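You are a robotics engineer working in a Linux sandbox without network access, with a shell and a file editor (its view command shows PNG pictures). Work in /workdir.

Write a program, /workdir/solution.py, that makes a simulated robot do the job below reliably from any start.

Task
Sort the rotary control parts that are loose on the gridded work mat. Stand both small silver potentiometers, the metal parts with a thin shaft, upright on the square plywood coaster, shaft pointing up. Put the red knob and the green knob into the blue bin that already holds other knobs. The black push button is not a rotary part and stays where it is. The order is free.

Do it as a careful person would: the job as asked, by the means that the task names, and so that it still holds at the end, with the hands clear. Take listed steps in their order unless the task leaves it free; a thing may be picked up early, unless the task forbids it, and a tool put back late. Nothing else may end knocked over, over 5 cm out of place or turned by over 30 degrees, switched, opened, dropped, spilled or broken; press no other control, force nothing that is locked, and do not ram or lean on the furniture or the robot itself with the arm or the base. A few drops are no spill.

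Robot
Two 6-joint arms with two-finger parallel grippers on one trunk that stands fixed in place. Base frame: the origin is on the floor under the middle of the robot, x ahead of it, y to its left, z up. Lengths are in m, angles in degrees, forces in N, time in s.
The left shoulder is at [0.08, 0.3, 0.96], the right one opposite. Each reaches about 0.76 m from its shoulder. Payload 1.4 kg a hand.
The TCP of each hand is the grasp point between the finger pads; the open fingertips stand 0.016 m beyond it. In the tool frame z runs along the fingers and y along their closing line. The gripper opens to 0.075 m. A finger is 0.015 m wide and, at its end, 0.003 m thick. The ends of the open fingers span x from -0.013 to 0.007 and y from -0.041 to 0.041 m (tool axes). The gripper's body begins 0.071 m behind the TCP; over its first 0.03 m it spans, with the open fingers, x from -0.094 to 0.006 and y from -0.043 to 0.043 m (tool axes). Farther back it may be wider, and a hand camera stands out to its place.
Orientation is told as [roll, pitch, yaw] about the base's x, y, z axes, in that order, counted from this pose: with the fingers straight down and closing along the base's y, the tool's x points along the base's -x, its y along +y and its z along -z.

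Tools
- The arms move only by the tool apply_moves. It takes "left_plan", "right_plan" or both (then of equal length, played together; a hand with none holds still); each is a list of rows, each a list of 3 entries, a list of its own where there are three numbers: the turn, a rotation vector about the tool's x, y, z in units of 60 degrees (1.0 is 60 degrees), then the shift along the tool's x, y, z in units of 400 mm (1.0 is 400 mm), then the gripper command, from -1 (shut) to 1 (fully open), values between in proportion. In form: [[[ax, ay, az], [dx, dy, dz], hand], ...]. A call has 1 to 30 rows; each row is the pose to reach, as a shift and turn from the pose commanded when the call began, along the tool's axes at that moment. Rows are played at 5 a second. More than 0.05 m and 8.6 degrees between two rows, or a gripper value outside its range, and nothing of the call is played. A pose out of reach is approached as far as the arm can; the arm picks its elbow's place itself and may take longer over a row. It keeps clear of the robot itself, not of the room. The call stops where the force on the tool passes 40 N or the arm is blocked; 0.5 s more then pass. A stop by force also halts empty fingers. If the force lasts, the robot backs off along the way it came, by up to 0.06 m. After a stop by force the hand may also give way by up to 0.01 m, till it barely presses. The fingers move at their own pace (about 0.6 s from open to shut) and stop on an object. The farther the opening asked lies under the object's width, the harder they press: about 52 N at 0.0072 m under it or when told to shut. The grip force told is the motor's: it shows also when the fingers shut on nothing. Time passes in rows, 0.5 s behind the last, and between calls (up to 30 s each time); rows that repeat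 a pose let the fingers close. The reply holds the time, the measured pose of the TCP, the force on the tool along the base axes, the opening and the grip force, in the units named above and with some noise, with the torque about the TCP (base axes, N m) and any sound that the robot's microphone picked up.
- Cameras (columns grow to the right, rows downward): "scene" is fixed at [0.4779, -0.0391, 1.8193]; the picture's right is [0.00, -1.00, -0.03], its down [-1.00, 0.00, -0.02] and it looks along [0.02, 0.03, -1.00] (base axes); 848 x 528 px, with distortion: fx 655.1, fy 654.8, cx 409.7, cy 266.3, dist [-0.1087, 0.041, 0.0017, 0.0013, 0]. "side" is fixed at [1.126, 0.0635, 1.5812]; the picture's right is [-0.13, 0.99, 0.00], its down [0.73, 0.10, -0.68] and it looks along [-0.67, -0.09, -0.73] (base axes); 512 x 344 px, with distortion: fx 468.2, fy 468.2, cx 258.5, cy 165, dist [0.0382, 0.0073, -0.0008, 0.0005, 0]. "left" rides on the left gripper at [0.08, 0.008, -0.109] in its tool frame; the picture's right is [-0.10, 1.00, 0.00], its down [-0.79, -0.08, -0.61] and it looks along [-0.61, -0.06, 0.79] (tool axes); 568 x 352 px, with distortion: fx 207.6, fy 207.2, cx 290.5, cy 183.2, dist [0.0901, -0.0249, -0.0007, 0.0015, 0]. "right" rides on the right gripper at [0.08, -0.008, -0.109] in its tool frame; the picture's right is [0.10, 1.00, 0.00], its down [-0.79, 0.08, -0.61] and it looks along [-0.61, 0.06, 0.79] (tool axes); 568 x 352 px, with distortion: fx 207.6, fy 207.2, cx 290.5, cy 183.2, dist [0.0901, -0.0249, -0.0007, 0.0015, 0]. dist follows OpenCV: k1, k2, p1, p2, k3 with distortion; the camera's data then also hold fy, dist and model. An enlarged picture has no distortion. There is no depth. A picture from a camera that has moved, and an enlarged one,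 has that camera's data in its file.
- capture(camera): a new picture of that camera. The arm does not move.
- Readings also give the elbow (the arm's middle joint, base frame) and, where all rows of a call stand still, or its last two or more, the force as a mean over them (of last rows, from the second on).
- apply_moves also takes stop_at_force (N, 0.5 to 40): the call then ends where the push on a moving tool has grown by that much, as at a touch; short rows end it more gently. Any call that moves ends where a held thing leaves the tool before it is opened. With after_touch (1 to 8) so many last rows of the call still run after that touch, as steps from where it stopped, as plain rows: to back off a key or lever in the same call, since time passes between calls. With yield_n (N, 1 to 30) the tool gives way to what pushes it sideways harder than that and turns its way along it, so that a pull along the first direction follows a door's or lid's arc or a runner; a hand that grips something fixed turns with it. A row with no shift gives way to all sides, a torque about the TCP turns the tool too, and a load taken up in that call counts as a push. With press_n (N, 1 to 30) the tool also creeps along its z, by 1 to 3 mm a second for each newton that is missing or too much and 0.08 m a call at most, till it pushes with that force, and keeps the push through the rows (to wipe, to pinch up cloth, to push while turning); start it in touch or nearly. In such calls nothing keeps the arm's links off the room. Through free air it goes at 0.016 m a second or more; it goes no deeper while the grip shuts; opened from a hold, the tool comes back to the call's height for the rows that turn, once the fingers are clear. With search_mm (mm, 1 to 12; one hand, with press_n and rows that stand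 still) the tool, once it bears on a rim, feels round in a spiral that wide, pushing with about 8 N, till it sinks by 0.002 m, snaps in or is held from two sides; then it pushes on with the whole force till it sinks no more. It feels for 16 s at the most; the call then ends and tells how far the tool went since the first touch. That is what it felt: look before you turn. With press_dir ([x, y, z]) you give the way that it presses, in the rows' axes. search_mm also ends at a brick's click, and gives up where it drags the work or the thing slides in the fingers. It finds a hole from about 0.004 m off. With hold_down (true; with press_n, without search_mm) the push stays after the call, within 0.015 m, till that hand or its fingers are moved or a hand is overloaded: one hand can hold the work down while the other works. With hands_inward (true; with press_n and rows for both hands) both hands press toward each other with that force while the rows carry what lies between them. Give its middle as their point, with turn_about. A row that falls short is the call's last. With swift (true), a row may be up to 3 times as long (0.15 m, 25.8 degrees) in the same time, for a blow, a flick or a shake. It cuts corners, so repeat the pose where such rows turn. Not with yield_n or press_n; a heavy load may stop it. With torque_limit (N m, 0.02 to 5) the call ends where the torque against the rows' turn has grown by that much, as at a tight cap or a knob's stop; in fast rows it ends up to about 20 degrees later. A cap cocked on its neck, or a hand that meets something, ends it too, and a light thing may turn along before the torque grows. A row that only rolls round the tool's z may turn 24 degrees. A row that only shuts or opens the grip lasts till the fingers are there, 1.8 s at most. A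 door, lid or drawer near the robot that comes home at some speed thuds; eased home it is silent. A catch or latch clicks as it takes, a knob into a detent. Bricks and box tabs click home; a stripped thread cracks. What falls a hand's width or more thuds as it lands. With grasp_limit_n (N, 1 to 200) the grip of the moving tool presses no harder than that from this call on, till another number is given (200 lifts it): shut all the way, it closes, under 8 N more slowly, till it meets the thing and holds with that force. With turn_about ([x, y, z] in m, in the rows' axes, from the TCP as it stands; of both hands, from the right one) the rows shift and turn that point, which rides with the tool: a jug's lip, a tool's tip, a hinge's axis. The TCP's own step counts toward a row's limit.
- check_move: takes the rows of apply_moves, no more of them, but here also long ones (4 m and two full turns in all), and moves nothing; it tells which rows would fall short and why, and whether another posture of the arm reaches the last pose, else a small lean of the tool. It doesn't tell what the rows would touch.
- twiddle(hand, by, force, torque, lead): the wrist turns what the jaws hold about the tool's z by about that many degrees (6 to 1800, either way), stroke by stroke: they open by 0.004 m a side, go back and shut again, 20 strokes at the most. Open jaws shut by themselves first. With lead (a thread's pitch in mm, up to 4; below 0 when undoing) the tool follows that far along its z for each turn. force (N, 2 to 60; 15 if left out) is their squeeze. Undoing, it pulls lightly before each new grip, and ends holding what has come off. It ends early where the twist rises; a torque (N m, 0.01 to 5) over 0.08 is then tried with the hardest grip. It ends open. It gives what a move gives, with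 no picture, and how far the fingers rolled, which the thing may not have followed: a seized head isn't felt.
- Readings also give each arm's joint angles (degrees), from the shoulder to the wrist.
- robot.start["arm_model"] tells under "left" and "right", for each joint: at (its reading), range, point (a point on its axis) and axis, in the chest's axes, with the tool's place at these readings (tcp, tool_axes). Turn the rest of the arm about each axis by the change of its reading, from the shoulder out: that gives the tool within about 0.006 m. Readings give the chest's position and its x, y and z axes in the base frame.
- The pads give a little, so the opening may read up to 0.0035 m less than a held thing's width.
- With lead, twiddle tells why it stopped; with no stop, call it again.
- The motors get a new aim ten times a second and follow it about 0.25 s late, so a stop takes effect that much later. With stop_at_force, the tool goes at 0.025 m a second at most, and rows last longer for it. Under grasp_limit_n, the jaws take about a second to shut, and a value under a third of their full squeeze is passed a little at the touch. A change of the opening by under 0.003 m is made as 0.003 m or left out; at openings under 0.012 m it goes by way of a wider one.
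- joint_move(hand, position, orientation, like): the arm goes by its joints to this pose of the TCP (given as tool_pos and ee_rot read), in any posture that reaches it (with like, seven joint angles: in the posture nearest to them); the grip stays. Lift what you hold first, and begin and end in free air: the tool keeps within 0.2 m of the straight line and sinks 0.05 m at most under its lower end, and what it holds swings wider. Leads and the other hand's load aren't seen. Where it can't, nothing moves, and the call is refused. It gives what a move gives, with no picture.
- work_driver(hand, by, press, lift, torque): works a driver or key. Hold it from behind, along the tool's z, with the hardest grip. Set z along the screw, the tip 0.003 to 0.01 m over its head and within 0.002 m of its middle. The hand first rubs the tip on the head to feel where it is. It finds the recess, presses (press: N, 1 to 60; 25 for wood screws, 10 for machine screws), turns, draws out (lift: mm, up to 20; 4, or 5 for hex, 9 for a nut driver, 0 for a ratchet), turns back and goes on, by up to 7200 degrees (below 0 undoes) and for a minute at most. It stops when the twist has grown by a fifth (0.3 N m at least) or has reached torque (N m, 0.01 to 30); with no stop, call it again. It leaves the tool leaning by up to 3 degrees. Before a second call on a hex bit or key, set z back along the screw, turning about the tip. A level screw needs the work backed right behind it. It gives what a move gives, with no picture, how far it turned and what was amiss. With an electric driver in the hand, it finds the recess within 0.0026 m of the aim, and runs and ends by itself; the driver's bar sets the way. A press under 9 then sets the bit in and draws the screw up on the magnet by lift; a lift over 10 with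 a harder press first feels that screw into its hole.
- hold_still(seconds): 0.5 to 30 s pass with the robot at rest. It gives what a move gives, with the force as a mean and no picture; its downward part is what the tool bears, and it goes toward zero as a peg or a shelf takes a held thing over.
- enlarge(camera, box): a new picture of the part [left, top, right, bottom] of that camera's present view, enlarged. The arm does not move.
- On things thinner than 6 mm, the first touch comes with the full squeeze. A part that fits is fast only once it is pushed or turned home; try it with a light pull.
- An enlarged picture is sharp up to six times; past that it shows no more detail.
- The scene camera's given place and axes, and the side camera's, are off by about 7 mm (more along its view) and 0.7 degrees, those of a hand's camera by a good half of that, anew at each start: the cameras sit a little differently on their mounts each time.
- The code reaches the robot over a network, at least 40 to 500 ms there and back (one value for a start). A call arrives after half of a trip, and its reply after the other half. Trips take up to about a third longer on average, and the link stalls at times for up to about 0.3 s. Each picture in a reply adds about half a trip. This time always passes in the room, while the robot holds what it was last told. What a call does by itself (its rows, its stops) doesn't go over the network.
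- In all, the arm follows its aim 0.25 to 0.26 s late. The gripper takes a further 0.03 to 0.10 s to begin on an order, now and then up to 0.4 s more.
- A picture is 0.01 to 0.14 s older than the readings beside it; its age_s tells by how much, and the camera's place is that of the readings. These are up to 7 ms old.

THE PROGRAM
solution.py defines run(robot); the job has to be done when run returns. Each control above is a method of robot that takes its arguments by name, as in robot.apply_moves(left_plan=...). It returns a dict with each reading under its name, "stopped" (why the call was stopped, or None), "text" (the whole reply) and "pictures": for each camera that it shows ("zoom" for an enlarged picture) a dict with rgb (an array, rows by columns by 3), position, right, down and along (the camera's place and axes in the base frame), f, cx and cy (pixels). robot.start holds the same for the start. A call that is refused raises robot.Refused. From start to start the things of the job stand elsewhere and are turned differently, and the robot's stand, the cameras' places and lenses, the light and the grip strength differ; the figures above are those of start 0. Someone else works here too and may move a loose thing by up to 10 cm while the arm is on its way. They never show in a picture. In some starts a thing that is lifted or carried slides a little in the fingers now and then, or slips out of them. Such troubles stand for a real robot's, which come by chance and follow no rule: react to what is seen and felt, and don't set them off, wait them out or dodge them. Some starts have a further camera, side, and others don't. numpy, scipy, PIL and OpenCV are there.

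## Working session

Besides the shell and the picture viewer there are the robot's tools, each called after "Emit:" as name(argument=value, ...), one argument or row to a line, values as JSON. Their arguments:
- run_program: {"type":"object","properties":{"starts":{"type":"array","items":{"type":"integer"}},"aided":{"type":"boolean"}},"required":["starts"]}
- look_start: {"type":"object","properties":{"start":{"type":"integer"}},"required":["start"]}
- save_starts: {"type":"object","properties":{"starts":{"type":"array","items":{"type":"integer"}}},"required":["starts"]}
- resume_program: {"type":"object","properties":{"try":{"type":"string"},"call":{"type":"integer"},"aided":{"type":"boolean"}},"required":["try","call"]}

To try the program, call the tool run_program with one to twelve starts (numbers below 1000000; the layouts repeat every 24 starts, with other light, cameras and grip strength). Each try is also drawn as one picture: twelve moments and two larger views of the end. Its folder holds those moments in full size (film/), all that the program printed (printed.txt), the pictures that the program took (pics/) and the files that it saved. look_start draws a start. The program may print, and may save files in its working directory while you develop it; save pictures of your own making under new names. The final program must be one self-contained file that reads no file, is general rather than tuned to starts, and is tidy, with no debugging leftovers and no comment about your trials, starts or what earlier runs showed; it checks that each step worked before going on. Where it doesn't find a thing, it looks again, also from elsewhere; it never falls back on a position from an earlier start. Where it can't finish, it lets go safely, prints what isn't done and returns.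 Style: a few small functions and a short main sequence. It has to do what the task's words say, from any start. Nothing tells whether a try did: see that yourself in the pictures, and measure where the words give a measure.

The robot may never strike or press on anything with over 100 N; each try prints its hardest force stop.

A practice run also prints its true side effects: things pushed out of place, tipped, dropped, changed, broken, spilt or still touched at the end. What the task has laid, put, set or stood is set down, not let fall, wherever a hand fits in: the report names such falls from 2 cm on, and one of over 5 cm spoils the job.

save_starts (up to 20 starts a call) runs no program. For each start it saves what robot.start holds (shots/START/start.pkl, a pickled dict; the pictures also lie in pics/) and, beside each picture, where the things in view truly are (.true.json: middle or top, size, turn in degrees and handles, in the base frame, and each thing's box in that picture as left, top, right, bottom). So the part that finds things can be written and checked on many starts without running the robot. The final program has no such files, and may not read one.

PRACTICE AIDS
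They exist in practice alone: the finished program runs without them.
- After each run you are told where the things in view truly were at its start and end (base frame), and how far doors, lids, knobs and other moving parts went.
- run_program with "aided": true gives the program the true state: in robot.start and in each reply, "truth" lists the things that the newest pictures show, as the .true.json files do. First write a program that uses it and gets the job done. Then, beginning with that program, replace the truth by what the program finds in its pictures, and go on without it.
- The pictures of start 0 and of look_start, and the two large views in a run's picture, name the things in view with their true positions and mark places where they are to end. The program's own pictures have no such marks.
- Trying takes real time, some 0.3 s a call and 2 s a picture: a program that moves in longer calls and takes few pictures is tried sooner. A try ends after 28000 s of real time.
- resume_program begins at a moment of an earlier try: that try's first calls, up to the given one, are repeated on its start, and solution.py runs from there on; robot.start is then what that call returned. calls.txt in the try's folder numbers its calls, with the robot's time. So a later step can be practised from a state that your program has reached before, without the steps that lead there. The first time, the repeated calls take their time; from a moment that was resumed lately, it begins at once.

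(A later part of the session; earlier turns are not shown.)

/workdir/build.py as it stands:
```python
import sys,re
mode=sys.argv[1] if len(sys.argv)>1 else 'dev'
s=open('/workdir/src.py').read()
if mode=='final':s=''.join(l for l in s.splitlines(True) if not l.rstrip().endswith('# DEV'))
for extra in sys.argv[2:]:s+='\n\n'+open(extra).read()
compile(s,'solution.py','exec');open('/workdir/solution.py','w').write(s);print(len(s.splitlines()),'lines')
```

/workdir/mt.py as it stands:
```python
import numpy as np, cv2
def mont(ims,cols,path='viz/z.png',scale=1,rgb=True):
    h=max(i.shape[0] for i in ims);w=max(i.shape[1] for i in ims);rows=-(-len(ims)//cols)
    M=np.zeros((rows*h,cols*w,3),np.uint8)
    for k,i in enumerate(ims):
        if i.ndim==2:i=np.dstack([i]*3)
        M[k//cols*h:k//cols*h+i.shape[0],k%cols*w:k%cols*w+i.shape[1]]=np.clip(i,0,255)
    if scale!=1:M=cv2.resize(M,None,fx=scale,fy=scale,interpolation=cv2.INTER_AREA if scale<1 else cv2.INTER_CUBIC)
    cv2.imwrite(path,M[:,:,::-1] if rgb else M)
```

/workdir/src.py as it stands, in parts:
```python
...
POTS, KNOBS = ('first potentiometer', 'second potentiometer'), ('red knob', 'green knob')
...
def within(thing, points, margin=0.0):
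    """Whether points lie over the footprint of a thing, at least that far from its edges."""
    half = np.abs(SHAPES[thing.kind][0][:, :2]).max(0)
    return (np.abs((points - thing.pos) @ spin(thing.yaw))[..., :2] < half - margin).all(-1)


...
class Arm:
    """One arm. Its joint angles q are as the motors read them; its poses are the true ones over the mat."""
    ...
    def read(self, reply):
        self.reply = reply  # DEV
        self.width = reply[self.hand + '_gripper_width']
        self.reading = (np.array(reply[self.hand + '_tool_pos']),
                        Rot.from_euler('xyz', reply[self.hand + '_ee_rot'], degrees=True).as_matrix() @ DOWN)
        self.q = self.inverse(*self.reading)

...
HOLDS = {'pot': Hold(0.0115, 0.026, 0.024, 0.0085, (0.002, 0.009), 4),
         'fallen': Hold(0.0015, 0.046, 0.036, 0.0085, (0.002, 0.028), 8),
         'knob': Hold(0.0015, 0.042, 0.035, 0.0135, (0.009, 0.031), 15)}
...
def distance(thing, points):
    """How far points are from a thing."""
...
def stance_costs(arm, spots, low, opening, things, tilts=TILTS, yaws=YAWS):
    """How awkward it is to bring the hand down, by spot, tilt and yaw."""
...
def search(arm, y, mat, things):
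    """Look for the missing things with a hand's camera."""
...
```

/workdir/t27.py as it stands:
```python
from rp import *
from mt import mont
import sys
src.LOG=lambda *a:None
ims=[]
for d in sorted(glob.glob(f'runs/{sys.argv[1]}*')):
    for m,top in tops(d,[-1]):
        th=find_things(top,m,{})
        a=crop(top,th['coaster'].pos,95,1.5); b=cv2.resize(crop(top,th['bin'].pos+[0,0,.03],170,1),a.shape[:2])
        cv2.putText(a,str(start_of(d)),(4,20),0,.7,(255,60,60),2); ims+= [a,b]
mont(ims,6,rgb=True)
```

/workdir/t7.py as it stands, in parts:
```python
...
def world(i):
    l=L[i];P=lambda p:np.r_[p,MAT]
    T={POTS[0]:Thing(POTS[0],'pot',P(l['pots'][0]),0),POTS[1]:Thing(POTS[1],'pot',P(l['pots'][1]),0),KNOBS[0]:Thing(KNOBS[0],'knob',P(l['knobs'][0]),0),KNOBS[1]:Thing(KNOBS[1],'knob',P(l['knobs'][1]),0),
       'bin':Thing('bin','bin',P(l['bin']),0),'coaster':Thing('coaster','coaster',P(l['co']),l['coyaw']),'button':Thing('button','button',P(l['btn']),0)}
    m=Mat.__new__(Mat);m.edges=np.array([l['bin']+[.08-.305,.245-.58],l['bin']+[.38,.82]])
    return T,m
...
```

View /workdir/viz/z.png

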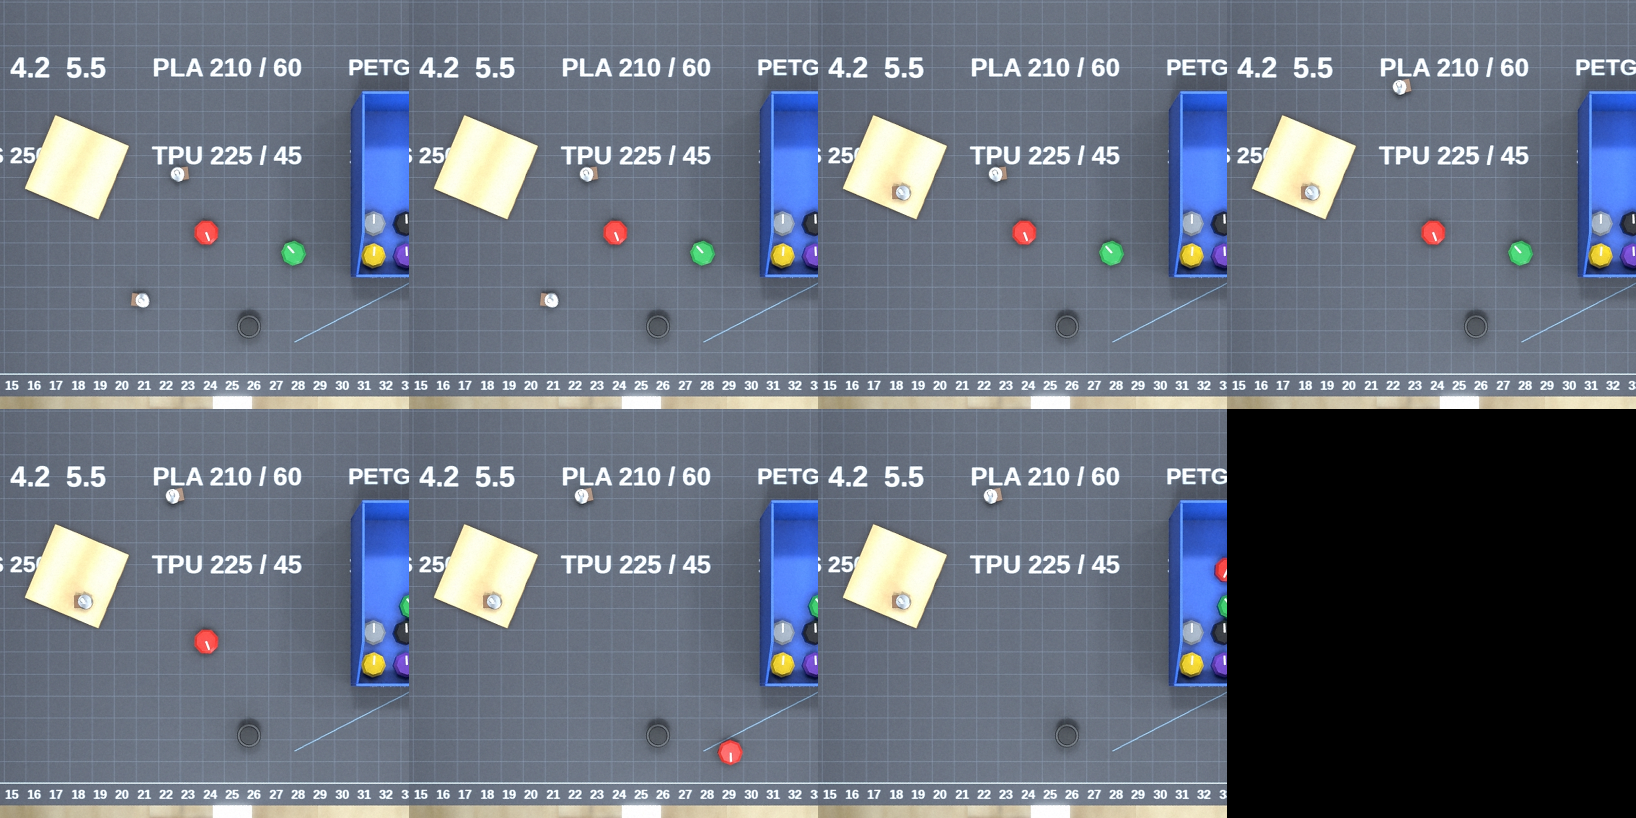

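```bash
cd /workdir; cat > t29.py <<'E'
import glob,re,numpy as np,src,t7
from src import *
src.LOG=lambda *a:None
for f in sorted(glob.glob('runs/0[12][346]*/printed.txt')):
    s=open(f).read()
    for m in re.finditer(r'JOB \w+ (\w+ \w+) \[([^\]]*)\](?:(?!JOB).)*?Looking again: the (\w+ \w+) is not',s,re.S):
        if m[1]!=m[3]:continue
        p=np.array(m[2].split(),float)[:2]; rest=s[m.end():]; kind=m[1].split()[1]
        if kind=='knob': q=[np.array(re.search(r'   '+m[1].split()[0]+r' \[([^\]]*)\]',rest)[1].split(),float)[:2]]
        else:
            before=[x for x in re.findall(r'pots (\[.*)',s[:m.start()])][-1]; old=[np.array(x[:2]) for x in eval(before)]
            q=[np.array(x[:2]) for x in eval(re.search(r'pots (\[.*)',rest)[1]) if min(np.linalg.norm(o-x[:2]) for o in old)>.01]
        if q: print(f.split('/')[1],kind[:4],p.round(2),((q[0]-p)*100).round(1),round(np.linalg.norm(q[0]-p)*100,1))
rng=np.random.default_rng(0);arms=[Arm(t7.Rb(),h) for h in('left','right')];R=[]
for i in range(24):
    T,m=t7.world(i)
    for n in POTS+KNOBS:
        for k in range(5):
            a=rng.uniform(0,6.283);p=T[n].pos+rng.uniform(.05,.1)*np.array([np.cos(a),np.sin(a),0])
            oth=[t for kk,t in T.items() if kk!=n]
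            if p[0]<T['bin'].pos[0]-.21 or within(T['bin'],p) or min(distance(t,p[None])[0] for t in oth)<.025:continue
            if min(np.linalg.norm(p-[.08,s*.3,.96]) for s in(1,-1))>.76:continue
            h=HOLDS[T[n].kind];oth=[t for t in oth if t.kind not in('pot','knob')]
            c=min(stance_costs(a,p[None],h.low,h.opening,oth).min() for a in arms)
            r=min(np.hypot(*(p-a.shoulder)[:2]) for a in arms);R.append((np.isfinite(c),r,T[n].kind,i,distance(T['bin'],p[None])[0]))
print(len(R),'infeasible',[(round(r,3),k,i,round(d,2)) for ok,r,k,i,d in sorted(R,key=lambda x:x[1]) if not ok]); print('max ok',sorted(round(r,3) for ok,r,*_ in R if ok)[-4:])
E
time python t29.py
```

```text
016_start122 pote [0.75 0.23] [ 1.7 -0.1] 1.7
016_start122 knob [ 0.57 -0.03] [-2.3  6.4] 6.9
016_start128 pote [0.6  0.05] [ 7.8 -0.4] 7.8
016_start134 pote [0.59 0.1 ] [-1.5 -8.7] 8.8
023_start245 knob [0.56 0.02] [1.9 8.2] 8.4
024_start290 pote [0.56 0.25] [-0.6 -7.4] 7.5
024_start293 pote [0.51 0.31] [ 8.5 -1.2] 8.5
024_start299 knob [ 0.54 -0.34] [-2.2 -5.2] 5.6
024_start302 pote [0.58 0.11] [-0.5 -8.2] 8.2
024_start304 pote [0.54 0.06] [-3.2  7.4] 8.1
024_start307 pote [0.59 0.4 ] [-5.6  5.3] 7.7
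305 infeasible [(0.643, 'knob', 17, 0.04), (0.656, 'knob', 23, 0.03), (0.658, 'knob', 3, 0.04), (0.681, 'knob', 13, 0.03), (0.687, 'knob', 16, 0.03), (0.707, 'knob', 16, 0.03), (0.717, 'knob', 3, 0.12), (0.726, 'pot', 9, 0.15), (0.729, 'knob', 2, 0.06), (0.732, 'pot', 4, 0.11), (0.733, 'knob', 19, 0.1), (0.735, 'pot', 4, 0.13), (0.737, 'pot', 21, 0.15), (0.739, 'knob', 19, 0.05), (0.739, 'knob', 2, 0.08), (0.741, 'pot', 21, 0.08), (0.746, 'knob', 18, 0.15)]
max ok [0.712, 0.712, 0.714, 0.715]
real	0m16.343s
user	0m13.912s
sys	0m1.605s
```

```bash
cd /workdir; python t27.py 026; cp solution.py /tmp/s.py; python build.py final; cmp solution.py /tmp/s.py && echo "solution.py is the tried final build"
```

```text
1041 lines
solution.py is the tried final build
```

View /workdir/viz/z.png

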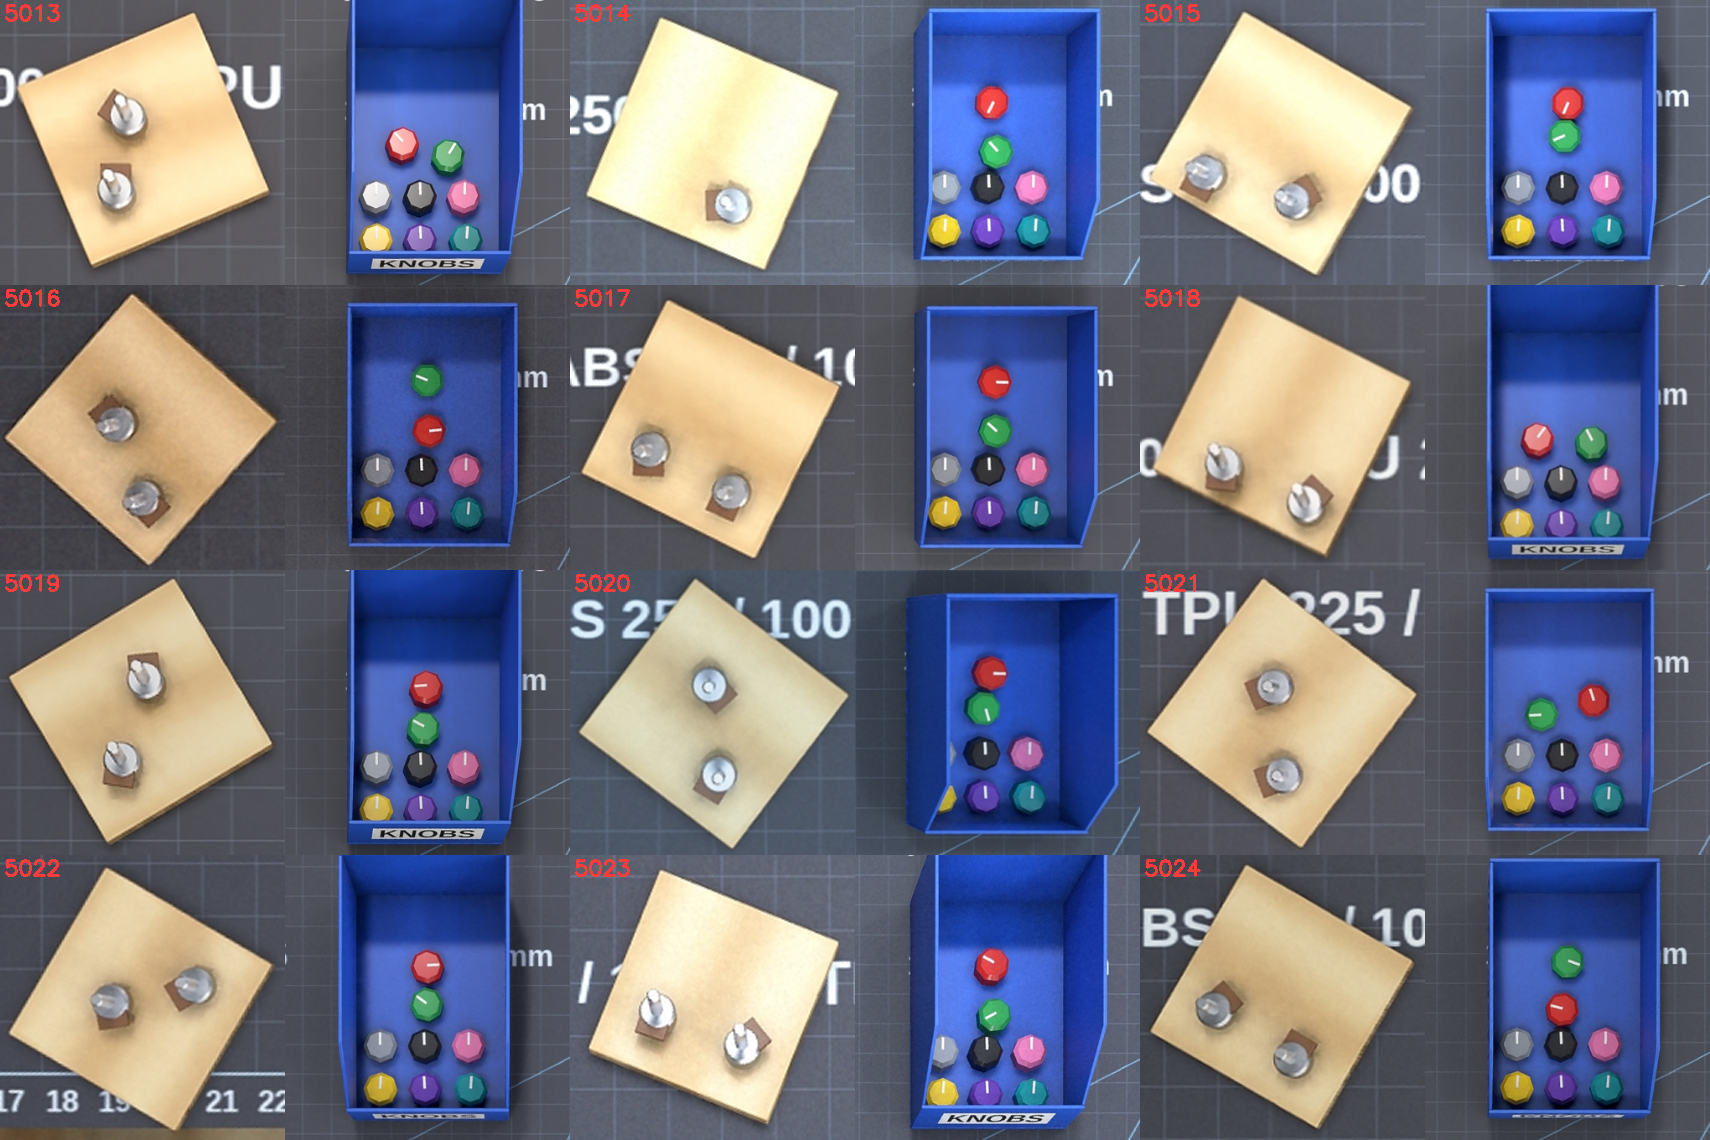

